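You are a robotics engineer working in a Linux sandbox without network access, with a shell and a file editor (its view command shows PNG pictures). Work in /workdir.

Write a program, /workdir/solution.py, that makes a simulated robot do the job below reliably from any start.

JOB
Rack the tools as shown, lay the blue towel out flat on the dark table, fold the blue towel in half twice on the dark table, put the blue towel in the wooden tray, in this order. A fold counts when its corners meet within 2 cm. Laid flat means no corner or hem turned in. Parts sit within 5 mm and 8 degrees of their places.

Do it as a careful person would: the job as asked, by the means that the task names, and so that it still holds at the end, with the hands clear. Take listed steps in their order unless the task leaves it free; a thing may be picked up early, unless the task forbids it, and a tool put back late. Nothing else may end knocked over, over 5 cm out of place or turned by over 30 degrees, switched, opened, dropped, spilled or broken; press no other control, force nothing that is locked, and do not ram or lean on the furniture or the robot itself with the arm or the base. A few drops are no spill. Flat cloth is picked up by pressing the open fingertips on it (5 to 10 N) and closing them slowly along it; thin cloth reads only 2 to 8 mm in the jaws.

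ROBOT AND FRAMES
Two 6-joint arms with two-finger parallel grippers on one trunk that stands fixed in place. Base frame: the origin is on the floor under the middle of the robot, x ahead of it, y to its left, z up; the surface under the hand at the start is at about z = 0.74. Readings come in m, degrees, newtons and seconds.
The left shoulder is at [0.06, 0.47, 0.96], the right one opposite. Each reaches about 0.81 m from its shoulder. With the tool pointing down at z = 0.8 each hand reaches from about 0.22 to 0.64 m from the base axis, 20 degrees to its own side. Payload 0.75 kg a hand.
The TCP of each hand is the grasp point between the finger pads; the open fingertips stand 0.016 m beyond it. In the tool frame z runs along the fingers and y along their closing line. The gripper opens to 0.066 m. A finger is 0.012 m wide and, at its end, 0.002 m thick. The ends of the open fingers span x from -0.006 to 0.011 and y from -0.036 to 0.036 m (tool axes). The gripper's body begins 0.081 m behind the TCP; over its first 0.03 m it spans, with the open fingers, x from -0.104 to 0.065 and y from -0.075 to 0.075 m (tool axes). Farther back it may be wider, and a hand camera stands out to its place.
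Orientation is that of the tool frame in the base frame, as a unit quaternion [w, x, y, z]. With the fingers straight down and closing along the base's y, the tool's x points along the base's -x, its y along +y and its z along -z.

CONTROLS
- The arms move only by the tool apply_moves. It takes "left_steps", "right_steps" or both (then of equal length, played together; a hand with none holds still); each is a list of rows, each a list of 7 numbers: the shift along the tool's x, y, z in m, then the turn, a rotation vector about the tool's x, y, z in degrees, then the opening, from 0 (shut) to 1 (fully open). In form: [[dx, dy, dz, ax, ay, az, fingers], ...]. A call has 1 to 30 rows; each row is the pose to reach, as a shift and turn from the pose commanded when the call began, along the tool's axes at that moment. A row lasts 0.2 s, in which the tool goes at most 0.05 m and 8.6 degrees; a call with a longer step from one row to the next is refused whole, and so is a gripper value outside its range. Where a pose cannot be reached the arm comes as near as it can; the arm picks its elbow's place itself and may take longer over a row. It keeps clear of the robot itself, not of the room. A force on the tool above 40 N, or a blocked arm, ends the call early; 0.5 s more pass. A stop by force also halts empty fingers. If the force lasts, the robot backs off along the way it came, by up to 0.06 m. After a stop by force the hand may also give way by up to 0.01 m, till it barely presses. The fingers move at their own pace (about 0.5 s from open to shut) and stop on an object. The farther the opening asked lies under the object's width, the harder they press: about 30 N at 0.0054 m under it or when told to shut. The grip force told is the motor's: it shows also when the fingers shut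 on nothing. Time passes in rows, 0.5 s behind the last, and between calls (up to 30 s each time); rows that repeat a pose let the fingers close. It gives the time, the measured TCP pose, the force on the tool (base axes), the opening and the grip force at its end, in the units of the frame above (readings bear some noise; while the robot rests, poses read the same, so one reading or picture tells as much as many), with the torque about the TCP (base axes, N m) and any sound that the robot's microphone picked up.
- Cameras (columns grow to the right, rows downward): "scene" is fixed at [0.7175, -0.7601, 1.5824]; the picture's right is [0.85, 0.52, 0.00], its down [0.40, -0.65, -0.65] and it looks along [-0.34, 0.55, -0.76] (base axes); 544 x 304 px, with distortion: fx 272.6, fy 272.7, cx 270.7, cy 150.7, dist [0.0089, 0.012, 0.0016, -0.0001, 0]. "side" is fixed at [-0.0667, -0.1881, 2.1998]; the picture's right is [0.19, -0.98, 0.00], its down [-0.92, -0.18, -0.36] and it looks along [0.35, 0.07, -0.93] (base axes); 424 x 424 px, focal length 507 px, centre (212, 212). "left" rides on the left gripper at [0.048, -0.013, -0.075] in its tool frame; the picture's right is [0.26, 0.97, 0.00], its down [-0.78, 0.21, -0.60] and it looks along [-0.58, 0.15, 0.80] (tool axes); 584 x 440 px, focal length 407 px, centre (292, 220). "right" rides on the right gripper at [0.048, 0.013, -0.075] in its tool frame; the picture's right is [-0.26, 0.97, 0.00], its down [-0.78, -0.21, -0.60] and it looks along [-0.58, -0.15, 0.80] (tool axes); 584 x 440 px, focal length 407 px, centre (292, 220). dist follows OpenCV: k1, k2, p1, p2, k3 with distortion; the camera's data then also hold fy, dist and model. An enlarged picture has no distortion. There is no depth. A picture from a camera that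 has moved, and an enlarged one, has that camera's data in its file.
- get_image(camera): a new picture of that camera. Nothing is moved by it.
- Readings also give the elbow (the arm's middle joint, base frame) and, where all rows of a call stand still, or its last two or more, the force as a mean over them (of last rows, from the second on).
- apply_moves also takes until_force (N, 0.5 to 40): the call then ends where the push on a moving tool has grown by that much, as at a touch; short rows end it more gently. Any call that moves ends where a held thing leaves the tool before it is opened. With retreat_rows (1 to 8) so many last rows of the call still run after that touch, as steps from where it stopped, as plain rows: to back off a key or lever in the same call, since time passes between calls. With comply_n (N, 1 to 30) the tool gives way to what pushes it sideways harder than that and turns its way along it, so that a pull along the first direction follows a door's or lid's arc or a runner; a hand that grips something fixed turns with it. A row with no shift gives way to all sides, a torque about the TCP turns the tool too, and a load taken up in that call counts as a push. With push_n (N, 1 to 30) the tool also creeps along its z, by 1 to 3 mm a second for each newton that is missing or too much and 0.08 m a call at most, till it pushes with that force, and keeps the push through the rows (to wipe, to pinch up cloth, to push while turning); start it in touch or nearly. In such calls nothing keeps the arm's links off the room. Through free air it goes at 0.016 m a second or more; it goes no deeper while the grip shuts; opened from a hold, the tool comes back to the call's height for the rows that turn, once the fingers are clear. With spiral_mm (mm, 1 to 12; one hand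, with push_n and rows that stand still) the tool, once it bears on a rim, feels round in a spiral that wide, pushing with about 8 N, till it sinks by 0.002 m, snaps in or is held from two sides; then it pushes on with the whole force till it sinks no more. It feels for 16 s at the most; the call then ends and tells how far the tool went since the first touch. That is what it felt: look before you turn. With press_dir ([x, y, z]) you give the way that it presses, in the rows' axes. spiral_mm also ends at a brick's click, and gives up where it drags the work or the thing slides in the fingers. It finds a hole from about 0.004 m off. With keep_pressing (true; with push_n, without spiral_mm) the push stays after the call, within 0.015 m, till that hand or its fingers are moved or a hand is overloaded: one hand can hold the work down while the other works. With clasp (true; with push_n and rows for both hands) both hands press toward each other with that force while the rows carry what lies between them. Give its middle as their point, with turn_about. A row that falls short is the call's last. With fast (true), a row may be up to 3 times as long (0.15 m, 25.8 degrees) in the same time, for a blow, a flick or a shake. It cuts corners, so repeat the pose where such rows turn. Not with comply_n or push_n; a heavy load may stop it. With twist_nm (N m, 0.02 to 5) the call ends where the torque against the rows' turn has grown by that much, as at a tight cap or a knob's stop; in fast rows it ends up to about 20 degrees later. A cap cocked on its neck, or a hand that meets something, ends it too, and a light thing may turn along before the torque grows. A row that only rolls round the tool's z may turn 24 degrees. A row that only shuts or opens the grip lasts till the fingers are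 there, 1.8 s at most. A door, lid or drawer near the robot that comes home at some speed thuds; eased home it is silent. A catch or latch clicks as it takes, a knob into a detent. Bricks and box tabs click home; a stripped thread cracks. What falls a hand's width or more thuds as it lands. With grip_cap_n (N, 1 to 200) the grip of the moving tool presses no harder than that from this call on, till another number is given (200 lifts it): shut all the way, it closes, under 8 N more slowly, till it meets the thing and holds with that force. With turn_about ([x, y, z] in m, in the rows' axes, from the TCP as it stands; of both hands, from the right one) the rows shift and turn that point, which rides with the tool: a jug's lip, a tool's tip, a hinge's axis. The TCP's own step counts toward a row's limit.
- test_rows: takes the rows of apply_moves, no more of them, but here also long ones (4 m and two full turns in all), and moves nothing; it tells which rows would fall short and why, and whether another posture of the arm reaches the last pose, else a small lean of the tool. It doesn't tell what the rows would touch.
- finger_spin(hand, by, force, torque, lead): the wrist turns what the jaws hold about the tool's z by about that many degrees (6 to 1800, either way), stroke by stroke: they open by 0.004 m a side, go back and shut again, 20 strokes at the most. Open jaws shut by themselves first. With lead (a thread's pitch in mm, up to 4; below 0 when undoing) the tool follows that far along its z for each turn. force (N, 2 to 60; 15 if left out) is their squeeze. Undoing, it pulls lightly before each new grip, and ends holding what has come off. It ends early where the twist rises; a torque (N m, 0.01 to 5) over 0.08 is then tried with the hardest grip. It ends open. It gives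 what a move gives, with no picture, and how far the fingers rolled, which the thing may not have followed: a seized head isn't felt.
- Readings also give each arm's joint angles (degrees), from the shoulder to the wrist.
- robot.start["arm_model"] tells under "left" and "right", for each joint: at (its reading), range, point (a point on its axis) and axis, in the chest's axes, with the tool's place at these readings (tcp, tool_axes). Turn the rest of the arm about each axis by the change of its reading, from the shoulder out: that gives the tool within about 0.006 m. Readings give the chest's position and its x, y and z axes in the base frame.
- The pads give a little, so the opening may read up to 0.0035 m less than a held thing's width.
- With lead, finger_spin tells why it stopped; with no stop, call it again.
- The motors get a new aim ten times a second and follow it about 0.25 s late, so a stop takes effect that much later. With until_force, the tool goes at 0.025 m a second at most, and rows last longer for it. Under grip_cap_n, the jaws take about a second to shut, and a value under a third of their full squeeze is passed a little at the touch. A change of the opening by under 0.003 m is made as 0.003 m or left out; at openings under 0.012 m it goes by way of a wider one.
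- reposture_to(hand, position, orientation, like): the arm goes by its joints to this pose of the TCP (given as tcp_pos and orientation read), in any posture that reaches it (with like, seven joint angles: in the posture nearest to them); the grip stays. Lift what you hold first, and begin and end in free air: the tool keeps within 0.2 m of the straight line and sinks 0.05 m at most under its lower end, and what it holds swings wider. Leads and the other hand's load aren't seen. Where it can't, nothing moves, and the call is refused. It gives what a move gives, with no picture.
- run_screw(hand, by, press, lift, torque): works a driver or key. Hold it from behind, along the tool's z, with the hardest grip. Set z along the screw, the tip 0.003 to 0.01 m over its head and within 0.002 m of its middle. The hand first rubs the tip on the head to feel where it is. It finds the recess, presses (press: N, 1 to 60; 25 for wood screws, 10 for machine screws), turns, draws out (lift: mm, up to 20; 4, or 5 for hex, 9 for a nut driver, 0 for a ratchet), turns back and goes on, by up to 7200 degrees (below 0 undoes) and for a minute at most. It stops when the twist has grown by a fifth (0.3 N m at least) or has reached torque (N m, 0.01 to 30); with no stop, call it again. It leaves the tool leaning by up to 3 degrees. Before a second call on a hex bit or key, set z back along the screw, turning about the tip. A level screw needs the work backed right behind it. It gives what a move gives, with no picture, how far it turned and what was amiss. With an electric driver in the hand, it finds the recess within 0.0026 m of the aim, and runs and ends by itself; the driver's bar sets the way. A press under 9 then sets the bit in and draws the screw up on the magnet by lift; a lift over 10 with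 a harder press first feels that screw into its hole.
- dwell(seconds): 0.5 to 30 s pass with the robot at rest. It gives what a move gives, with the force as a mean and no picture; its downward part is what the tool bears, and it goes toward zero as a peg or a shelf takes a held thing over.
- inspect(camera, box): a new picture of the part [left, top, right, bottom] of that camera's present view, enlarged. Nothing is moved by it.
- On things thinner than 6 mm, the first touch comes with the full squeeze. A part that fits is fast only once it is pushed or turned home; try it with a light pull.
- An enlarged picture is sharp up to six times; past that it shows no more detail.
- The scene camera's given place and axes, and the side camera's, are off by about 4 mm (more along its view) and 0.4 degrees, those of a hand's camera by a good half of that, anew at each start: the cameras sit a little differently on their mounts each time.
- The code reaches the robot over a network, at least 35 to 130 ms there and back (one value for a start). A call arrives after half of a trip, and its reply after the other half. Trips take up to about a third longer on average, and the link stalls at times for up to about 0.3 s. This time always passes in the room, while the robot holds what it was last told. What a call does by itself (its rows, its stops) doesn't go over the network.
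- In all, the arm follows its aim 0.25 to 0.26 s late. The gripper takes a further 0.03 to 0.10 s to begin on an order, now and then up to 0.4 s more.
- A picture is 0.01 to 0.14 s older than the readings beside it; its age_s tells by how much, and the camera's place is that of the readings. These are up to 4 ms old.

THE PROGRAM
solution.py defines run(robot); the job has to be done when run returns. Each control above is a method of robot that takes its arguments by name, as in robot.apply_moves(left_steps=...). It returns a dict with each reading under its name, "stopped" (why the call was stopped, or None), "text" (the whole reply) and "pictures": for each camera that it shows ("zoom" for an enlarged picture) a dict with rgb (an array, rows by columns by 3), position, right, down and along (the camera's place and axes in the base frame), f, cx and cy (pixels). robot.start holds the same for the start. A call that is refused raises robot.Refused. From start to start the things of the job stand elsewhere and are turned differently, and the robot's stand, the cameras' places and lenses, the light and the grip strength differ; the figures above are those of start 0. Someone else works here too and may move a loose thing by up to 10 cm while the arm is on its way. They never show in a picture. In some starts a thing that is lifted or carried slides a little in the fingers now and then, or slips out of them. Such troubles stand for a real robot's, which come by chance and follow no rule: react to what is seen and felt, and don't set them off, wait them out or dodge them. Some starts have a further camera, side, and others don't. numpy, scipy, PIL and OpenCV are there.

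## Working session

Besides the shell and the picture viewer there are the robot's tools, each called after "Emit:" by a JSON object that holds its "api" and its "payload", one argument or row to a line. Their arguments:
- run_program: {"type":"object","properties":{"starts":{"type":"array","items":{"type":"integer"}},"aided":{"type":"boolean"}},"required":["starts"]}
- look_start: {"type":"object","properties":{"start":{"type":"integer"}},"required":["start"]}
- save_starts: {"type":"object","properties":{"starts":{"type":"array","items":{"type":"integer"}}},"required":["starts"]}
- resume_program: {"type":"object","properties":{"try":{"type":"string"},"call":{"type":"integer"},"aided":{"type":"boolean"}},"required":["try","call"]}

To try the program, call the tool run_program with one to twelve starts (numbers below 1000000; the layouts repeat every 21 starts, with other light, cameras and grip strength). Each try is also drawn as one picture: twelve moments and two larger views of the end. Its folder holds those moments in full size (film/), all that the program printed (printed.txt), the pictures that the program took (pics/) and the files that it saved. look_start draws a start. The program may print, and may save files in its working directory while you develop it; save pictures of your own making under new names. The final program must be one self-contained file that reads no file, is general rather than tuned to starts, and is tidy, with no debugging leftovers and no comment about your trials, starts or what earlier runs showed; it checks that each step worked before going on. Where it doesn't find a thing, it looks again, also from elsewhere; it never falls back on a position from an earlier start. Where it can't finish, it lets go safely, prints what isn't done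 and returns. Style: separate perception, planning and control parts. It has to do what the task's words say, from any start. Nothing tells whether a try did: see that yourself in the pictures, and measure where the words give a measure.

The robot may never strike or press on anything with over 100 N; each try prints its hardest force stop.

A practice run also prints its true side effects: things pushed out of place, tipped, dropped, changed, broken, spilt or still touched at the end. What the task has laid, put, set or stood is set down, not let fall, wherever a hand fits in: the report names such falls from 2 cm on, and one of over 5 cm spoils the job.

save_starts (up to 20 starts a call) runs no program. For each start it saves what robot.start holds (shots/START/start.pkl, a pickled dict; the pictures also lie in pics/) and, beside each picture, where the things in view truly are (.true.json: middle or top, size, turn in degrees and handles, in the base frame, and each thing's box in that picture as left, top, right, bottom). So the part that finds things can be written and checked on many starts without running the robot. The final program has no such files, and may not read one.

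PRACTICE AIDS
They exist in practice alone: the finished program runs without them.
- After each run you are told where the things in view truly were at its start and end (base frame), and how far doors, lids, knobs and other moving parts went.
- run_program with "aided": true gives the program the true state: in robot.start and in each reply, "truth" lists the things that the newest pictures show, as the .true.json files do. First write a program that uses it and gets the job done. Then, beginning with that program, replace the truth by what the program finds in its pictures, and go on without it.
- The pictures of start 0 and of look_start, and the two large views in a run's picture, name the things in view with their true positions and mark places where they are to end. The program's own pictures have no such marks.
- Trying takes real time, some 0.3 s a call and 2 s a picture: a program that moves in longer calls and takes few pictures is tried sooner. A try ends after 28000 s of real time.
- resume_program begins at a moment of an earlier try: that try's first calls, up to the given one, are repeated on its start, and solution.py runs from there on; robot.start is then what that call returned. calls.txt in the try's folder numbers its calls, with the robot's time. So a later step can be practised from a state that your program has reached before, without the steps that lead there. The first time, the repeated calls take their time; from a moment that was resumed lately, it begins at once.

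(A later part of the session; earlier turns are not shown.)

Emit:
{"api": "run_program", "payload": {
  "starts": [112,113,114,115,116,117,118,119,120,121,122,123],
  "aided": true
}}

```text
start 112: the program ran to its end; ended at 1251 s after 1119 calls; force stops 0; side effects: bar towel on the floor; picture: runs/070_start112/film.png
truly, at the start (base frame, m): tool stand middle [0.589, 0.232, 0.766], turned 106.0 degrees; small shaker middle [0.436, 0.151, 0.789], turned -167.0 degrees; copper jigger middle [0.566, 0.514, 0.776], turned 152.0 degrees; walnut muddler middle [0.513, 0.417, 0.816], turned 57.0 degrees; short bar spoon middle [0.293, 0.318, 0.757], turned -91.0 degrees; strainer top middle [0.452, 0.247, 0.764], turned -67.0 degrees; shaker cap middle [0.357, 0.331, 0.751], turned 112.0 degrees; blue towel middle [0.653, -0.302, 0.76], its own corners [[0.707, -0.349, 0.742], [0.746, -0.25, 0.752], [0.662, -0.241, 0.781], [0.595, -0.405, 0.741]], 19% lying open; dark table top [0.63, 0.0, 0.74], turned -90.0 degrees; wooden tray top [0.38, -0.399, 0.746], turned -94.0 degrees; spoon rest middle [0.293, 0.323, 0.748], turned -91.0 degrees; wooden tray middle [0.38, -0.399, 0.755], turned -94.0 degrees
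truly, at the end (base frame, m): tool stand middle [0.589, 0.232, 0.766], turned 106.0 degrees; small shaker middle [0.597, 0.168, 0.797], turned -159.0 degrees; copper jigger middle [0.573, 0.24, 0.784], turned 103.0 degrees; walnut muddler middle [0.555, 0.296, 0.824], turned 42.0 degrees; short bar spoon middle [0.625, 0.242, 0.785], turned 106.0 degrees; strainer top middle [0.597, 0.168, 0.862], turned -97.0 degrees; shaker cap middle [0.597, 0.168, 0.884], turned -170.0 degrees; blue towel middle [0.28, 0.008, 0.023], its own corners [[0.306, -0.113, 0.024], [0.203, 0.009, 0.056], [0.319, 0.181, 0.001], [0.299, 0.104, 0.026]], 25% lying open; dark table top [0.63, 0.0, 0.74], turned -90.0 degrees; wooden tray top [0.38, -0.399, 0.746], turned -94.0 degrees; wooden tray middle [0.38, -0.399, 0.755], turned -94.0 degrees; spoon rest middle [0.293, 0.323, 0.748], turned -91.0 degrees
wall 3671 cpu 154

start 113: the program ran to its end; ended at 763 s after 554 calls; force stops 0; side effects: none; picture: runs/070_start113/film.png
truly, at the start (base frame, m): tool stand middle [0.573, 0.449, 0.766], turned -131.0 degrees; small shaker middle [0.384, 0.411, 0.789], turned 2.0 degrees; copper jigger middle [0.453, 0.283, 0.776], turned -82.0 degrees; walnut muddler middle [0.438, 0.063, 0.816], turned -98.0 degrees; short bar spoon middle [0.29, 0.284, 0.757], turned -87.0 degrees; strainer top middle [0.522, 0.154, 0.764], turned -88.0 degrees; shaker cap middle [0.647, 0.135, 0.751], turned 115.0 degrees; blue towel middle [0.624, -0.3, 0.757], its own corners [[0.633, -0.351, 0.741], [0.745, -0.325, 0.748], [0.681, -0.332, 0.785], [0.526, -0.334, 0.741]], 25% lying open; dark table top [0.63, 0.0, 0.74], turned -90.0 degrees; wooden tray top [0.385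, -0.335, 0.746], turned -87.0 degrees; spoon rest middle [0.29, 0.289, 0.748], turned -87.0 degrees; wooden tray middle [0.385, -0.335, 0.755], turned -87.0 degrees
truly, at the end (base frame, m): tool stand middle [0.573, 0.449, 0.766], turned -131.0 degrees; small shaker middle [0.622, 0.486, 0.797], turned 13.0 degrees; copper jigger middle [0.575, 0.432, 0.784], turned -42.0 degrees; walnut muddler middle [0.534, 0.387, 0.824], turned -65.0 degrees; short bar spoon middle [0.543, 0.468, 0.785], turned -132.0 degrees; strainer top middle [0.622, 0.486, 0.862], turned -48.0 degrees; shaker cap middle [0.622, 0.486, 0.884], turned 147.0 degrees; blue towel middle [0.386, -0.345, 0.75], its own corners [[0.323, -0.259, 0.752], [0.324, -0.255, 0.75], [0.319, -0.256, 0.748], [0.316, -0.261, 0.747]], 27% lying open; dark table top [0.63, 0.0, 0.74], turned -90.0 degrees; wooden tray top [0.385, -0.335, 0.746], turned -87.0 degrees; wooden tray middle [0.385, -0.335, 0.755], turned -87.0 degrees; spoon rest middle [0.29, 0.289, 0.748], turned -87.0 degrees
[]
wall 2122 cpu 51

start 114: the program ran to its end; ended at 782 s after 552 calls; force stops 0; side effects: none; picture: runs/070_start114/film.png
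truly, at the start (base frame, m): tool stand middle [0.594, 0.215, 0.766], turned -107.0 degrees; small shaker middle [0.544, 0.421, 0.789], turned 145.0 degrees; copper jigger middle [0.365, 0.193, 0.776], turned 9.0 degrees; walnut muddler middle [0.461, 0.314, 0.816], turned -104.0 degrees; short bar spoon middle [0.296, 0.205, 0.757], turned -82.0 degrees; strainer top middle [0.457, 0.226, 0.764], turned -102.0 degrees; shaker cap middle [0.336, -0.023, 0.751], turned 153.0 degrees; blue towel middle [0.634, -0.429, 0.76], its own corners [[0.648, -0.495, 0.742], [0.737, -0.445, 0.741], [0.675, -0.381, 0.802], [0.505, -0.492, 0.741]], 22% lying open; dark table top [0.63, -0.1, 0.74], turned -90.0 degrees; wooden tray top [0.381, -0.477, 0.746], turned -86.0 degrees; spoon rest middle [0.295, 0.209, 0.748], turned -82.0 degrees; wooden tray middle [0.381, -0.477, 0.755], turned -86.0 degrees
truly, at the end (base frame, m): tool stand middle [0.594, 0.215, 0.766], turned -107.0 degrees; small shaker middle [0.625, 0.271, 0.797], turned 131.0 degrees; copper jigger middle [0.603, 0.201, 0.784], turned 50.0 degrees; walnut muddler middle [0.585, 0.143, 0.824], turned -113.0 degrees; short bar spoon middle [0.562, 0.226, 0.785], turned -107.0 degrees; strainer top middle [0.625, 0.271, 0.862], turned -122.0 degrees; shaker cap middle [0.625, 0.271, 0.884], turned -162.0 degrees; blue towel middle [0.391, -0.498, 0.751], its own corners [[0.449, -0.405, 0.75], [0.436, -0.404, 0.754], [0.455, -0.408, 0.747], [0.443, -0.405, 0.748]], 26% lying open; dark table top [0.63, -0.1, 0.74], turned -90.0 degrees; wooden tray top [0.382, -0.477, 0.746], turned -86.0 degrees; wooden tray middle [0.382, -0.477, 0.755], turned -86.0 degrees; spoon rest middle [0.295, 0.209, 0.748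], turned -82.0 degrees
[]
wall 2163 cpu 51

start 115: the program ran to its end; ended at 883 s after 618 calls; force stops 0; side effects: none; picture: runs/070_start115/film.png
truly, at the start (base frame, m): tool stand middle [0.623, 0.328, 0.766], turned -84.0 degrees; small shaker middle [0.381, 0.454, 0.789], turned -131.0 degrees; copper jigger middle [0.357, 0.267, 0.776], turned -167.0 degrees; walnut muddler middle [0.514, 0.402, 0.816], turned 175.0 degrees; short bar spoon middle [0.286, 0.393, 0.757], turned -85.0 degrees; strainer top middle [0.451, 0.272, 0.764], turned 170.0 degrees; shaker cap middle [0.464, 0.034, 0.751], turned 94.0 degrees; blue towel middle [0.646, -0.351, 0.759], its own corners [[0.679, -0.382, 0.741], [0.741, -0.304, 0.754], [0.738, -0.364, 0.768], [0.593, -0.451, 0.741]], 22% lying open; dark table top [0.63, 0.0, 0.74], turned -90.0 degrees; wooden tray top [0.384, -0.348, 0.746], turned -92.0 degrees; spoon rest middle [0.285, 0.397, 0.748], turned -85.0 degrees; wooden tray middle [0.384, -0.348, 0.755], turned -92.0 degrees
truly, at the end (base frame, m): tool stand middle [0.623, 0.328, 0.766], turned -84.0 degrees; small shaker middle [0.628, 0.393, 0.797], turned -142.0 degrees; copper jigger middle [0.638, 0.318, 0.784], turned -56.0 degrees; walnut muddler middle [0.645, 0.258, 0.824], turned 159.0 degrees; short bar spoon middle [0.59, 0.323, 0.785], turned -83.0 degrees; strainer top middle [0.628, 0.393, 0.862], turned -172.0 degrees; shaker cap middle [0.628, 0.393, 0.884], turned 129.0 degrees; blue towel middle [0.383, -0.347, 0.753], its own corners [[0.469, -0.289, 0.747], [0.445, -0.261, 0.75], [0.459, -0.271, 0.749], [0.456, -0.27, 0.747]], 25% lying open; dark table top [0.63, 0.0, 0.74], turned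 -90.0 degrees; wooden tray top [0.384, -0.348, 0.746], turned -92.0 degrees; wooden tray middle [0.384, -0.348, 0.755], turned -92.0 degrees; spoon rest middle [0.285, 0.397, 0.748], turned -85.0 degrees
[]
wall 2339 cpu 54

start 116: the program ran to its end; ended at 957 s after 625 calls; force stops 0; side effects: none; picture: runs/070_start116/film.png
truly, at the start (base frame, m): tool stand middle [0.63, 0.256, 0.766], turned -86.0 degrees; small shaker middle [0.442, 0.313, 0.789], turned -179.0 degrees; copper jigger middle [0.428, 0.407, 0.776], turned 2.0 degrees; walnut muddler middle [0.371, 0.3, 0.816], turned -21.0 degrees; short bar spoon middle [0.306, 0.135, 0.757], turned -79.0 degrees; strainer top middle [0.561, 0.088, 0.764], turned -101.0 degrees; shaker cap middle [0.399, -0.039, 0.751], turned -79.0 degrees; blue towel middle [0.638, -0.424, 0.759], its own corners [[0.643, -0.479, 0.746], [0.736, -0.419, 0.742], [0.699, -0.394, 0.811], [0.582, -0.48, 0.741]], 21% lying open; dark table top [0.63, -0.1, 0.74], turned -90.0 degrees; wooden tray top [0.382, -0.433, 0.746], turned -91.0 degrees; spoon rest middle [0.305, 0.14, 0.748], turned -79.0 degrees; wooden tray middle [0.382, -0.433, 0.755], turned -91.0 degrees
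truly, at the end (base frame, m): tool stand middle [0.63, 0.256, 0.766], turned -86.0 degrees; small shaker middle [0.639, 0.318, 0.797], turned -84.0 degrees; copper jigger middle [0.644, 0.245, 0.784], turned 98.0 degrees; walnut muddler middle [0.649, 0.185, 0.824], turned 7.0 degrees; short bar spoon middle [0.593, 0.252, 0.785], turned -85.0 degrees; strainer top middle [0.639, 0.318, 0.862], turned -81.0 degrees; shaker cap middle [0.639, 0.318, 0.884], turned -37.0 degrees; blue towel middle [0.38, -0.433, 0.75], its own corners [[0.441, -0.338, 0.747], [0.436, -0.337, 0.76], [0.423, -0.332, 0.758], [0.446, -0.362, 0.762]], 27% lying open; dark table top [0.63, -0.1, 0.74], turned -90.0 degrees; wooden tray top [0.382, -0.433, 0.746], turned -91.0 degrees; wooden tray middle [0.382, -0.433, 0.755], turned -91.0 degrees; spoon rest middle [0.305, 0.14, 0.748], turned -79.0 degrees
[]
wall 2465 cpu 55

start 117: the program ran to its end; ended at 916 s after 639 calls; force stops 0; side effects: none; picture: runs/070_start117/film.png
truly, at the start (base frame, m): tool stand middle [0.633, 0.193, 0.766], turned -93.0 degrees; small shaker middle [0.433, 0.079, 0.789], turned 47.0 degrees; copper jigger middle [0.314, 0.399, 0.776], turned -27.0 degrees; walnut muddler middle [0.54, 0.244, 0.816], turned 4.0 degrees; short bar spoon middle [0.295, 0.178, 0.757], turned -88.0 degrees; strainer top middle [0.494, 0.377, 0.764], turned 56.0 degrees; shaker cap middle [0.401, 0.358, 0.751], turned 103.0 degrees; blue towel middle [0.678, -0.433, 0.761], its own corners [[0.685, -0.487, 0.742], [0.771, -0.445, 0.741], [0.767, -0.436, 0.77], [0.549, -0.498, 0.741]], 24% lying open; dark table top [0.63, -0.1, 0.74], turned -90.0 degrees; wooden tray top [0.379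, -0.453, 0.746], turned -91.0 degrees; wooden tray middle [0.379, -0.453, 0.755], turned -91.0 degrees
truly, at the end (base frame, m): tool stand middle [0.633, 0.193, 0.766], turned -93.0 degrees; small shaker middle [0.649, 0.256, 0.797], turned 67.0 degrees; copper jigger middle [0.646, 0.181, 0.784], turned 54.0 degrees; walnut muddler middle [0.54, 0.244, 0.816], turned 4.0 degrees; short bar spoon middle [0.597, 0.193, 0.785], turned -93.0 degrees; strainer top middle [0.649, 0.256, 0.862], turned 83.0 degrees; shaker cap middle [0.649, 0.256, 0.884], turned 25.0 degrees; blue towel middle [0.377, -0.449, 0.75], its own corners [[0.436, -0.354, 0.748], [0.432, -0.353, 0.75], [0.425, -0.349, 0.751], [0.453, -0.383, 0.757]], 27% lying open; dark table top [0.63, -0.1, 0.74], turned -90.0 degrees; wooden tray top [0.379, -0.454, 0.746], turned -91.0 degrees; wooden tray middle [0.379, -0.454, 0.755], turned -91.0 degrees; spoon rest middle [0.295, 0.183, 0.748], turned -88.0 degrees
['rack the muddler']
wall 2242 cpu 59

start 118: the program ran to its end; ended at 1251 s after 888 calls; force stops 0; side effects: bar towel on the floor; picture: runs/070_start118/film.png
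truly, at the start (base frame, m): tool stand middle [0.585, 0.114, 0.766], turned -58.0 degrees; small shaker middle [0.444, 0.364, 0.789], turned -38.0 degrees; copper jigger middle [0.409, 0.472, 0.776], turned 153.0 degrees; walnut muddler middle [0.423, 0.223, 0.816], turned 30.0 degrees; short bar spoon middle [0.327, 0.176, 0.757], turned -97.0 degrees; strainer top middle [0.427, 0.067, 0.764], turned 21.0 degrees; shaker cap middle [0.57, 0.382, 0.751], turned 55.0 degrees; blue towel middle [0.62, -0.484, 0.762], its own corners [[0.64, -0.542, 0.743], [0.71, -0.46, 0.758], [0.7, -0.489, 0.769], [0.534, -0.547, 0.741]], 18% lying open; dark table top [0.63, -0.1, 0.74], turned -90.0 degrees; wooden tray top [0.385, -0.442, 0.746], turned -93.0 degrees; spoon rest middle [0.328, 0.181, 0.748], turned -97.0 degrees; wooden tray middle [0.385, -0.442, 0.755], turned -93.0 degrees
truly, at the end (base frame, m): tool stand middle [0.585, 0.114, 0.766], turned -58.0 degrees; small shaker middle [0.565, 0.172, 0.797], turned -53.0 degrees; copper jigger middle [0.606, 0.133, 0.808], turned 110.0 degrees; walnut muddler middle [0.634, 0.057, 0.824], turned 91.0 degrees; short bar spoon middle [0.558, 0.093, 0.785], turned -58.0 degrees; strainer top middle [0.565, 0.172, 0.862], turned 39.0 degrees; shaker cap middle [0.565, 0.172, 0.884], turned 34.0 degrees; blue towel middle [0.299, -0.022, 0.017], its own corners [[0.309, -0.016, 0.014], [0.229, -0.015, 0.009], [0.337, 0.147, 0.006], [0.406, -0.035, 0.001]], 33% lying open; dark table top [0.63, -0.1, 0.74], turned -90.0 degrees; wooden tray top [0.385, -0.442, 0.746], turned -93.0 degrees; spoon rest middle [0.328, 0.181, 0.748], turned -97.0 degrees; wooden tray middle [0.385, -0.442, 0.755], turned -93.0 degrees
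wall 3400 cpu 144

start 119: the program ran to its end; ended at 1250 s after 886 calls; force stops 0; side effects: none; picture: runs/070_start119/film.png
truly, at the start (base frame, m): tool stand middle [0.61, 0.401, 0.766], turned 94.0 degrees; small shaker middle [0.394, 0.551, 0.789], turned 128.0 degrees; copper jigger middle [0.36, 0.415, 0.776], turned -30.0 degrees; walnut muddler middle [0.629, 0.554, 0.816], turned -174.0 degrees; short bar spoon middle [0.285, 0.378, 0.757], turned -90.0 degrees; strainer top middle [0.457, 0.412, 0.764], turned -64.0 degrees; shaker cap middle [0.456, 0.268, 0.751], turned 134.0 degrees; blue towel middle [0.626, -0.235, 0.76], its own corners [[0.631, -0.317, 0.744], [0.729, -0.297, 0.741], [0.647, -0.231, 0.798], [0.505, -0.257, 0.741]], 23% lying open; dark table top [0.63, 0.1, 0.74], turned -90.0 degrees; wooden tray top [0.372, -0.237, 0.746], turned -88.0 degrees; wooden tray middle [0.372, -0.237, 0.755], turned -88.0 degrees
truly, at the end (base frame, m): tool stand middle [0.61, 0.401, 0.766], turned 94.0 degrees; small shaker middle [0.6, 0.339, 0.797], turned 103.0 degrees; copper jigger middle [0.597, 0.413, 0.784], turned -76.0 degrees; walnut muddler middle [0.593, 0.471, 0.824], turned 175.0 degrees; short bar spoon middle [0.645, 0.406, 0.785], turned 94.0 degrees; strainer top middle [0.6, 0.339, 0.862], turned -75.0 degrees; shaker cap middle [0.6, 0.339, 0.884], turned 153.0 degrees; blue towel middle [0.401, 0.09, 0.742], its own corners [[0.263, -0.097, 0.741], [0.503, -0.071, 0.741], [0.54, 0.279, 0.744], [0.273, 0.272, 0.757]], 100% lying open; dark table top [0.63, 0.1, 0.74], turned -90.0 degrees; wooden tray top [0.372, -0.237, 0.746], turned -88.0 degrees; wooden tray middle [0.372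, -0.237, 0.755], turned -88.0 degrees; spoon rest middle [0.285, 0.382, 0.748], turned -90.0 degrees; leaflet middle [0.851, 0.315, 0.873], turned -100.0 degrees
wall 3375 cpu 66

start 120: the program ran to its end; ended at 1250 s after 801 calls; force stops 0; side effects: bar towel is still touched; picture: runs/070_start120/film.png
truly, at the start (base frame, m): tool stand middle [0.568, 0.32, 0.766], turned -88.0 degrees; small shaker middle [0.455, 0.571, 0.789], turned -44.0 degrees; copper jigger middle [0.354, 0.108, 0.776], turned 26.0 degrees; walnut muddler middle [0.433, 0.401, 0.816], turned 165.0 degrees; short bar spoon middle [0.298, 0.319, 0.757], turned -83.0 degrees; strainer top middle [0.431, 0.331, 0.764], turned -97.0 degrees; shaker cap middle [0.414, 0.212, 0.751], turned 77.0 degrees; blue towel middle [0.651, -0.332, 0.759], its own corners [[0.69, -0.393, 0.748], [0.754, -0.353, 0.741], [0.717, -0.361, 0.783], [0.508, -0.387, 0.741]], 27% lying open; dark table top [0.63, 0.0, 0.74], turned -90.0 degrees; wooden tray top [0.378, -0.327, 0.746], turned -87.0 degrees; wooden tray middle [0.378, -0.327, 0.755], turned -87.0 degrees; spoon rest middle [0.297, 0.324, 0.748], turned -83.0 degrees
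truly, at the end (base frame, m): tool stand middle [0.568, 0.32, 0.766], turned -88.0 degrees; small shaker middle [0.579, 0.383, 0.797], turned -70.0 degrees; copper jigger middle [0.581, 0.308, 0.784], turned 137.0 degrees; walnut muddler middle [0.583, 0.247, 0.824], turned 151.0 degrees; short bar spoon middle [0.532, 0.317, 0.785], turned -88.0 degrees; strainer top middle [0.579, 0.383, 0.862], turned -152.0 degrees; shaker cap middle [0.579, 0.383, 0.884], turned 106.0 degrees; blue towel middle [0.33, -0.013, 0.74], its own corners [[0.445, -0.198, 0.741], [0.231, -0.176, 0.75], [0.243, 0.18, 0.692], [0.473, 0.159, 0.741]], 82% lying open; dark table top [0.63, 0.0, 0.74], turned -90.0 degrees; wooden tray top [0.378, -0.327, 0.746], turned -87.0 degrees; wooden tray middle [0.378, -0.327, 0.755], turned -87.0 degrees; spoon rest middle [0.297, 0.324, 0.748], turned -83.0 degrees
wall 3557 cpu 63

start 121: the program ran to its end; ended at 1250 s after 810 calls; force stops 0; side effects: none; picture: runs/070_start121/film.png
truly, at the start (base frame, m): tool stand middle [0.603, 0.256, 0.766], turned -97.0 degrees; small shaker middle [0.441, 0.311, 0.789], turned 2.0 degrees; copper jigger middle [0.453, 0.445, 0.776], turned 149.0 degrees; walnut muddler middle [0.588, 0.022, 0.816], turned -55.0 degrees; short bar spoon middle [0.32, 0.199, 0.757], turned -76.0 degrees; strainer top middle [0.481, 0.171, 0.764], turned -107.0 degrees; shaker cap middle [0.36, 0.387, 0.751], turned -163.0 degrees; blue towel middle [0.648, -0.366, 0.763], its own corners [[0.65, -0.424, 0.741], [0.744, -0.362, 0.743], [0.718, -0.329, 0.776], [0.558, -0.443, 0.741]], 20% lying open; dark table top [0.63, -0.1, 0.74], turned -90.0 degrees; wooden tray top [0.374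, -0.454, 0.746], turned -92.0 degrees; spoon rest middle [0.319, 0.203, 0.748], turned -76.0 degrees; wooden tray middle [0.374, -0.454, 0.755], turned -92.0 degrees
truly, at the end (base frame, m): tool stand middle [0.603, 0.256, 0.766], turned -97.0 degrees; small shaker middle [0.622, 0.317, 0.797], turned 7.0 degrees; copper jigger middle [0.615, 0.243, 0.784], turned -143.0 degrees; walnut muddler middle [0.607, 0.184, 0.824], turned -26.0 degrees; short bar spoon middle [0.569, 0.258, 0.785], turned -97.0 degrees; strainer top middle [0.622, 0.317, 0.862], turned -90.0 degrees; shaker cap middle [0.622, 0.317, 0.884], turned -113.0 degrees; blue towel middle [0.589, -0.154, 0.753], its own corners [[0.491, -0.149, 0.747], [0.521, -0.167, 0.765], [0.535, -0.065, 0.758], [0.537, -0.072, 0.741]], 28% lying open; dark table top [0.63, -0.1, 0.74], turned -90.0 degrees; wooden tray top [0.374, -0.454, 0.746], turned -92.0 degrees; spoon rest middle [0.319, 0.203, 0.748], turned -76.0 degrees; leaflet middle [0.87, 0.191, 0.873], turned -91.0 degrees; wooden tray middle [0.374, -0.454, 0.755], turned -92.0 degrees
wall 3500 cpu 64

start 122: the program ran to its end; ended at 1251 s after 855 calls; force stops 0; side effects: none; picture: runs/070_start122/film.png
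truly, at the start (base frame, m): tool stand middle [0.593, 0.332, 0.766], turned 95.0 degrees; small shaker middle [0.597, 0.512, 0.789], turned -29.0 degrees; copper jigger middle [0.38, 0.53, 0.776], turned -165.0 degrees; walnut muddler middle [0.308, 0.135, 0.816], turned 7.0 degrees; short bar spoon middle [0.346, 0.369, 0.757], turned -75.0 degrees; strainer top middle [0.529, 0.142, 0.764], turned -177.0 degrees; shaker cap middle [0.473, 0.231, 0.751], turned -94.0 degrees; blue towel middle [0.644, -0.324, 0.761], its own corners [[0.695, -0.378, 0.741], [0.727, -0.272, 0.753], [0.711, -0.292, 0.77], [0.575, -0.428, 0.741]], 22% lying open; dark table top [0.63, 0.0, 0.74], turned -90.0 degrees; wooden tray top [0.38, -0.357, 0.746], turned -95.0 degrees; spoon rest middle [0.345, 0.374, 0.748], turned -75.0 degrees; wooden tray middle [0.38, -0.357, 0.755], turned -95.0 degrees
truly, at the end (base frame, m): tool stand middle [0.593, 0.332, 0.766], turned 95.0 degrees; small shaker middle [0.589, 0.271, 0.797], turned -60.0 degrees; copper jigger middle [0.58, 0.344, 0.784], turned 138.0 degrees; walnut muddler middle [0.574, 0.402, 0.824], turned 50.0 degrees; short bar spoon middle [0.629, 0.338, 0.785], turned 95.0 degrees; strainer top middle [0.589, 0.271, 0.862], turned -163.0 degrees; shaker cap middle [0.589, 0.271, 0.884], turned -87.0 degrees; blue towel middle [0.416, 0.003, 0.741], its own corners [[0.539, -0.192, 0.741], [0.265, -0.175, 0.741], [0.291, 0.2, 0.741], [0.542, 0.163, 0.741]], 100% lying open; dark table top [0.63, 0.0, 0.74], turned -90.0 degrees; wooden tray top [0.381, -0.357, 0.746], turned -95.0 degrees; wooden tray middle [0.381, -0.357, 0.755], turned -95.0 degrees; leaflet middle [0.786, 0.252, 0.873], turned -84.0 degrees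; spoon rest middle [0.345, 0.374, 0.748], turned -75.0 degrees
wall 3389 cpu 65

start 123: the program ran to its end; ended at 1251 s after 784 calls; force stops 0; side effects: bar towel is still touched; picture: runs/070_start123/film.png
truly, at the start (base frame, m): tool stand middle [0.559, 0.438, 0.766], turned -72.0 degrees; small shaker middle [0.523, 0.185, 0.789], turned -18.0 degrees; copper jigger middle [0.375, 0.421, 0.776], turned 101.0 degrees; walnut muddler middle [0.41, 0.535, 0.816], turned 24.0 degrees; short bar spoon middle [0.318, 0.263, 0.757], turned -82.0 degrees; strainer top middle [0.417, 0.233, 0.764], turned 6.0 degrees; shaker cap middle [0.339, 0.529, 0.751], turned -34.0 degrees; blue towel middle [0.632, -0.368, 0.76], its own corners [[0.662, -0.415, 0.741], [0.733, -0.332, 0.741], [0.726, -0.373, 0.766], [0.528, -0.458, 0.741]], 25% lying open; dark table top [0.63, 0.0, 0.74], turned -90.0 degrees; wooden tray top [0.39, -0.36, 0.746], turned -90.0 degrees; spoon rest middle [0.317, 0.268, 0.748], turned -82.0 degrees; wooden tray middle [0.39, -0.36, 0.755], turned -90.0 degrees
truly, at the end (base frame, m): tool stand middle [0.559, 0.438, 0.766], turned -72.0 degrees; small shaker middle [0.554, 0.501, 0.797], turned 15.0 degrees; copper jigger middle [0.574, 0.43, 0.784], turned -177.0 degrees; walnut muddler middle [0.592, 0.373, 0.824], turned 5.0 degrees; short bar spoon middle [0.527, 0.427, 0.785], turned -73.0 degrees; strainer top middle [0.554, 0.501, 0.862], turned 40.0 degrees; shaker cap middle [0.554, 0.501, 0.884], turned 14.0 degrees; blue towel middle [0.395, 0.024, 0.884], its own corners [[0.497, 0.002, 0.816], [0.32, 0.134, 0.742], [0.467, 0.021, 0.946], [0.431, 0.001, 1.009]], 18% lying open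; dark table top [0.63, 0.0, 0.74], turned -90.0 degrees; wooden tray top [0.39, -0.36, 0.746], turned -90.0 degrees; spoon rest middle [0.317, 0.268, 0.748], turned -82.0 degrees; wooden tray middle [0.39, -0.36, 0.755], turned -90.0 degrees
wall 3578 cpu 63
```

```bash
cd /workdir; for s in 113 114 115 116 117; do echo "=== $s"; grep -E "RACKED|FAIL|MAP|FLAT|STAGE|gaps|ridge|scooped|LOST|no hold|no pinch|DONE|Trace|spot" runs/070_start$s/o.txt | cut -c1-135; done
```

```text
=== 113
[250 283s] RACKED [1.9 0.7] foot 0.748 tilt 0 [1.9 0.7] foot 0.838 tilt 0 [1.9 0.7] foot 0.872 tilt 0 [-0.5  0.7] foot 0.748 tilt 0 [ 0
[252 286s] spot [0.415 0.015]
[256 293s] MAP 2 share 0.237 misfit 0.0827 un 16.95 [0.2098 0.1755] [np.float64(0.5), np.float64(2.6)] [ 633 -351  741] [ 745 -325  748
[256 293s] STAGE 0 0 [0.2098 0.1755] misfit 0.1692 D01 115 D23 161 D03 108 D12 74 max 219
[300 380s] MAP 2 share 0.456 misfit 0.0548 un 12.08 [0.3787 0.1851] [np.float64(1.8), np.float64(1.1), np.float64(0.3), np.float64(0.7)
[346 449s] MAP 3 share 0.994 misfit 0.0189 un 1.22 [0.3801 0.2864] [np.float64(0.3), np.float64(0.4), np.float64(0.4), np.float64(0.9)]
[362 473s] MAP 3 share 0.992 misfit 0.0112 un 0.72 [0.3811 0.2802] [np.float64(0.3), np.float64(0.3), np.float64(0.4), np.float64(0.7)]
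[362 473s] FLAT
[374 485s] gaps [np.float64(0.039500000000000035), np.float64(0.048000000000000036)]
[388 505s] MAP 3 share 0.958 misfit 0.0201 un 1.30 [0.3816 0.2753] [np.float64(0.3), np.float64(0.5), np.float64(0.4), np.float64(0.9)]
[388 505s] STAGE 1 0 [0.3816 0.2753] misfit 0.1323 D01 246 D23 267 D03 365 D12 376 max 451
[434 574s] MAP 3 share 0.995 misfit 0.0128 un 0.82 [0.3809 0.2803] [np.float64(0.4), np.float64(0.5), np.float64(0.3), np.float64(0.9)]
[434 574s] FLAT
[446 586s] gaps [np.float64(0.047000000000000035), np.float64(0.047000000000000035)]
[467 618s] MAP 3 share 0.503 misfit 0.0203 un 11.04 [0.381  0.1568] [np.float64(0.4), np.float64(0.4), np.float64(0.2), np.float64(0.3)
[467 618s] STAGE 2 2 [0.381  0.1568] misfit 0.0203 D01 2 D23 14 D03 369 D12 376 max 377
[487 650s] ridge left 3.2/16 right 0.0/0 [315 173 743] [315 173 741] [ 319 -144  741] [ 320 -137  754] open 0.46 D01 2 D23 15 D03 310 D
[495 662s] ridge left 3.2/17 right 4.3/17 [322 165 743] [323 165 741] [ 320 -126  741] [ 323 -121  754] open 0.43 D01 2 D23 14 D03 286 
[516 706s] MAP 2 share 0.259 misfit 0.0107 un 16.47 [0.1939 0.151 ] [np.float64(0.4), np.float64(0.5), np.float64(0.4)] [ 311 -165  744
[516 706s] STAGE 3 3 [0.1939 0.151 ] misfit 0.0107 D01 4 D23 16 D03 19 D12 7 max 23
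[535 730s] scooped 0.0035 20.3 [ 310 -165  745] [ 306 -163  743] [ 310 -169  742] [ 325 -175  741] open 0.24 D01 5 D23 16 D03 18 D12 7 
[551 757s] MAP 3 share 0.252 misfit 0.0075 un 16.63 [0.1905 0.144 ] [np.float64(0.2), np.float64(0.4), np.float64(0.4), np.float64(0.5)
[553 761s] STAGE 4 4 [0.1905 0.144 ] misfit 0.0075 D01 5 D23 6 D03 9 D12 5 max 10
[553 761s] DONE
=== 114
[282 325s] RACKED [-0.6  1.3] foot 0.748 tilt 0 [-0.6  1.3] foot 0.838 tilt 0 [-0.6  1.3] foot 0.872 tilt 0 [-1.2  0.7] foot 0.748 tilt
[284 329s] spot [ 0.415 -0.12 ]
[288 336s] MAP 2 share 0.211 misfit 0.0532 un 17.52 [0.2412 0.1401] [np.float64(1.7), np.float64(2.3), np.float64(0.7), np.float64(2.7)
[288 336s] STAGE 0 0 [0.2412 0.1401] misfit 0.1378 D01 102 D23 212 D03 143 D12 108 max 237
[353 468s] MAP 3 share 0.584 misfit 0.1209 un 9.25 [0.3975 0.2475] [np.float64(0.8), np.float64(2.7), np.float64(1.3), np.float64(1.8),
[399 541s] MAP 3 share 0.911 misfit 0.0474 un 3.06 [0.378  0.2813] [np.float64(0.3), np.float64(0.3), np.float64(1.0), np.float64(2.7)]
[444 614s] MAP 3 share 0.985 misfit 0.0100 un 0.64 [0.3818 0.2785] [np.float64(0.4), np.float64(0.3), np.float64(0.8), np.float64(0.4)]
[444 614s] FLAT
[456 628s] gaps [np.float64(0.045500000000000033), np.float64(0.04900000000000004)]
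[474 653s] MAP 2 share 0.499 misfit 0.0075 un 11.14 [0.3795 0.1452] [np.float64(0.4), np.float64(0.4), np.float64(0.3)] [ 296 -303  741
[474 653s] STAGE 2 2 [0.3795 0.1452] misfit 0.0075 D01 6 D23 6 D03 372 D12 373 max 374
[494 684s] ridge left 5.2/14 right 3.7/14 [ 310 -265  741] [ 307 -265  746] [320  26 743] [324  21 741] open 0.43 D01 6 D23 7 D03 286 D
[516 726s] MAP 2 share 0.255 misfit 0.0164 un 16.56 [0.2035 0.1445] [np.float64(0.3), np.float64(0.9), np.float64(0.3), np.float64(1.4)
[516 726s] STAGE 3 3 [0.2035 0.1445] misfit 0.0164 D01 5 D23 19 D03 8 D12 16 max 19
[535 751s] scooped 0.0068 22.5 [323  20 744] [326  20 749] [336  27 741] [323  13 742] open 0.23 D01 6 D23 19 D03 7 D12 15 max 19
[549 776s] MAP 2 share 0.240 misfit 0.0075 un 16.88 [0.1867 0.1409] [np.float64(0.5), np.float64(0.3), np.float64(0.4), np.float64(0.5)
[551 780s] STAGE 4 4 [0.1867 0.1409] misfit 0.0075 D01 14 D23 12 D03 6 D12 21 max 21
[551 780s] DONE
=== 115
[272 308s] RACKED [-2.1 -0.2] foot 0.748 tilt 0 [-2.1 -0.2] foot 0.838 tilt 0 [-2.1 -0.2] foot 0.872 tilt 0 [-0.5  1.9] foot 0.748 tilt
[274 311s] spot [0.415 0.   ]
[278 317s] MAP 2 share 0.224 misfit 0.0378 un 17.24 [0.219  0.1444] [np.float64(2.0), np.float64(0.5), np.float64(4.3), np.float64(1.3)
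[278 317s] STAGE 0 0 [0.219  0.1444] misfit 0.1600 D01 100 D23 171 D03 110 D12 62 max 209
[341 441s] MAP 2 share 0.535 misfit 0.0724 un 10.33 [0.3869 0.2073] [np.float64(0.3), np.float64(1.9), np.float64(0.3), np.float64(2.9)
[389 532s] MAP 3 share 0.556 misfit 0.1285 un 9.86 [0.4154 0.2377] [np.float64(2.2), np.float64(0.5), np.float64(1.7), np.float64(12.0)
[433 600s] MAP 3 share 0.967 misfit 0.0346 un 2.23 [0.382  0.2791] [np.float64(0.5), np.float64(2.8), np.float64(0.4), np.float64(0.4)]
[479 670s] MAP 3 share 0.987 misfit 0.0085 un 0.55 [0.378  0.2805] [np.float64(0.4), np.float64(0.3), np.float64(0.3)] [ 266 -186  741]
[479 670s] FLAT
[492 684s] gaps [np.float64(0.046500000000000034), np.float64(0.047500000000000035)]
[513 716s] MAP 3 share 0.503 misfit 0.0114 un 11.04 [0.3814 0.1492] [np.float64(0.3), np.float64(0.3), np.float64(0.5), np.float64(0.7)
[513 716s] STAGE 2 2 [0.3814 0.1492] misfit 0.0114 D01 6 D23 9 D03 372 D12 374 max 378
[533 750s] ridge left 4.8/17 right 3.3/17 [ 308 -150  743] [ 311 -148  741] [305 139 741] [302 137 742] open 0.43 D01 4 D23 4 D03 287 D
[555 792s] MAP 2 share 0.258 misfit 0.0138 un 16.48 [0.2    0.1513] [np.float64(0.7), np.float64(0.7), np.float64(0.3), np.float64(0.6)
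[555 792s] STAGE 3 3 [0.2    0.1513] misfit 0.0138 D01 8 D23 11 D03 11 D12 5 max 16
[574 816s] scooped 0.0 7.5 [292   3 744] [291  -5 743] [294  -1 743] [302   7 741] open 0.26 D01 8 D23 11 D03 11 D12 5 max 16
[582 830s] MAP 2 share 0.256 misfit 0.0064 un 16.53 [0.1928 0.1451] [np.float64(0.4), np.float64(0.4), np.float64(0.3), np.float64(0.7)
[582 830s] STAGE 3 3 [0.1928 0.1451] misfit 0.0064 D01 8 D23 11 D03 10 D12 5 max 16
[601 854s] scooped 0.0033 20.4 [304   7 746] [286  -5 743] [289  -1 743] [296   7 741] open 0.25 D01 22 D23 11 D03 9 D12 5 max 22
[615 878s] MAP 2 share 0.230 misfit 0.0235 un 17.11 [0.1934 0.146 ] [np.float64(0.4), np.float64(0.6), np.float64(1.8), np.float64(1.8)
[617 881s] STAGE 4 4 [0.1934 0.146 ] misfit 0.0235 D01 37 D23 4 D03 23 D12 17 max 37
[617 881s] DONE
=== 116
[266 324s] RACKED [0.8 1.3] foot 0.748 tilt 0 [0.8 1.3] foot 0.838 tilt 0 [0.8 1.3] foot 0.872 tilt 0 [-0.1  1.2] foot 0.748 tilt 0 [0.
[268 329s] spot [ 0.415 -0.11 ]
[272 335s] MAP 2 share 0.223 misfit 0.0601 un 17.27 [0.2056 0.1566] [np.float64(0.7), np.float64(0.9), np.float64(2.4)] [ 643 -479  746
[272 335s] STAGE 0 0 [0.2056 0.1566] misfit 0.1734 D01 111 D23 161 D03 61 D12 82 max 166
[356 511s] MAP 2 share 0.549 misfit 0.1191 un 10.02 [0.3595 0.253 ] [np.float64(0.3), np.float64(1.1), np.float64(1.7), np.float64(1.4)
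[398 584s] MAP 4 share 0.363 misfit 0.0946 un 14.16 [0.3452 0.1893] [np.float64(1.3), np.float64(0.2), np.float64(0.8), np.float64(1.1)
[398 584s] no pinch plan
[406 600s] MAP 4 share 0.369 misfit 0.0883 un 14.03 [0.3571 0.1888] [np.float64(1.2), np.float64(0.2), np.float64(1.3), np.float64(0.6)
[454 675s] MAP 3 share 0.958 misfit 0.0227 un 1.47 [0.3778 0.2838] [np.float64(2.6), np.float64(0.8), np.float64(0.3), np.float64(0.6)]
[470 701s] MAP 3 share 0.972 misfit 0.0196 un 1.26 [0.3794 0.2887] [np.float64(1.2), np.float64(0.3), np.float64(0.4), np.float64(0.3),
[515 776s] MAP 3 share 0.992 misfit 0.0138 un 0.89 [0.3795 0.2865] [np.float64(0.9), np.float64(0.4), np.float64(0.5), np.float64(0.4)]
[515 776s] FLAT
[527 791s] gaps [np.float64(0.048000000000000036), np.float64(0.047000000000000035)]
[545 818s] MAP 2 share 0.504 misfit 0.0076 un 11.03 [0.3783 0.1465] [np.float64(0.5), np.float64(0.3), np.float64(0.5)] [288  77 742] [
[545 818s] STAGE 2 2 [0.3783 0.1465] misfit 0.0076 D01 3 D23 10 D03 370 D12 375 max 375
[566 851s] ridge left 4.8/22 right 3.6/14 [302  35 742] [304  34 741] [ 293 -255  741] [ 293 -253  751] open 0.43 D01 2 D23 10 D03 288 
[588 894s] MAP 2 share 0.260 misfit 0.0157 un 16.44 [0.2009 0.1523] [np.float64(0.6), np.float64(0.3), np.float64(1.5), np.float64(0.8)
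[588 894s] STAGE 3 3 [0.2009 0.1523] misfit 0.0157 D01 9 D23 10 D03 15 D12 2 max 15
[608 924s] scooped 0.0043 11.4 [286  12 741] [279   6 745] [279   4 746] [294   4 755] open 0.24 D01 10 D23 17 D03 18 D12 2 max 18
[622 950s] MAP 2 share 0.250 misfit 0.0119 un 16.66 [0.1951 0.1448] [np.float64(0.6), np.float64(0.5), np.float64(0.5), np.float64(1.1)
[624 955s] STAGE 4 4 [0.1951 0.1448] misfit 0.0119 D01 14 D23 38 D03 29 D12 14 max 38
[624 955s] DONE
=== 117
[294 360s] FAIL muddler the muddler cannot be brought to its place
[351 424s] RACKED [-1.8  0.7] foot 0.748 tilt 0 [-1.8  0.7] foot 0.838 tilt 0 [-1.8  0.7] foot 0.872 tilt 0 [-0.7  1.6] foot 0.748 tilt
[353 428s] spot [ 0.415 -0.105]
[357 434s] MAP 2 share 0.241 misfit 0.0802 un 16.86 [0.2275 0.1626] [np.float64(0.9), np.float64(0.6), np.float64(3.0)] [ 685 -487  742
[357 434s] STAGE 0 0 [0.2275 0.1626] misfit 0.1515 D01 96 D23 228 D03 136 D12 31 max 228
[403 529s] MAP 3 share 0.586 misfit 0.1689 un 10.90 [0.3571 0.2701] [np.float64(1.8), np.float64(0.2), np.float64(2.1)] [290 -38 742] [
[450 607s] MAP 3 share 0.970 misfit 0.0113 un 0.73 [0.3797 0.2766] [np.float64(0.4), np.float64(1.0), np.float64(0.4), np.float64(0.7)]
[450 607s] FLAT
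[463 623s] gaps [np.float64(0.04350000000000003), np.float64(0.048500000000000036)]
[480 661s] MAP 4 share 0.919 misfit 0.0257 un 1.80 [0.3804 0.2735] [np.float64(0.3), np.float64(0.4), np.float64(0.9), np.float64(0.7)]
[480 661s] STAGE 1 0 [0.3804 0.2735] misfit 0.1305 D01 233 D23 263 D03 365 D12 366 max 445
[526 734s] MAP 3 share 0.977 misfit 0.0071 un 0.51 [0.3782 0.2773] [np.float64(0.4), np.float64(0.3), np.float64(0.4), np.float64(0.5)]
[526 734s] FLAT
[538 749s] gaps [np.float64(0.05200000000000004), np.float64(0.047000000000000035)]
[559 782s] MAP 3 share 0.499 misfit 0.0064 un 11.13 [0.378 0.144] [np.float64(0.4), np.float64(0.4), np.float64(0.4), np.float64(0.3)] 
[559 782s] STAGE 2 2 [0.378 0.144] misfit 0.0064 D01 3 D23 11 D03 371 D12 374 max 376
[581 819s] ridge left 4.4/17 right 3.3/14 [314  40 743] [316  37 741] [ 294 -251  741] [ 295 -246  751] open 0.43 D01 4 D23 11 D03 287 
[603 862s] MAP 2 share 0.256 misfit 0.0131 un 16.54 [0.2022 0.1496] [np.float64(0.3), np.float64(0.6), np.float64(1.0)] [302   5 741] [
[603 862s] STAGE 3 3 [0.2022 0.1496] misfit 0.0131 D01 12 D23 12 D03 16 D12 3 max 16
[622 887s] scooped 0.003 20.2 [290   8 741] [283   0 743] [280   0 745] [295   2 754] open 0.25 D01 11 D23 18 D03 15 D12 4 max 18
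[636 911s] MAP 2 share 0.260 misfit 0.0195 un 16.44 [0.201 0.156] [np.float64(0.3), np.float64(0.4), np.float64(0.3), np.float64(2.8), 
[638 914s] STAGE 4 4 [0.201 0.156] misfit 0.0195 D01 5 D23 44 D03 35 D12 8 max 44
[638 914s] DONE
```

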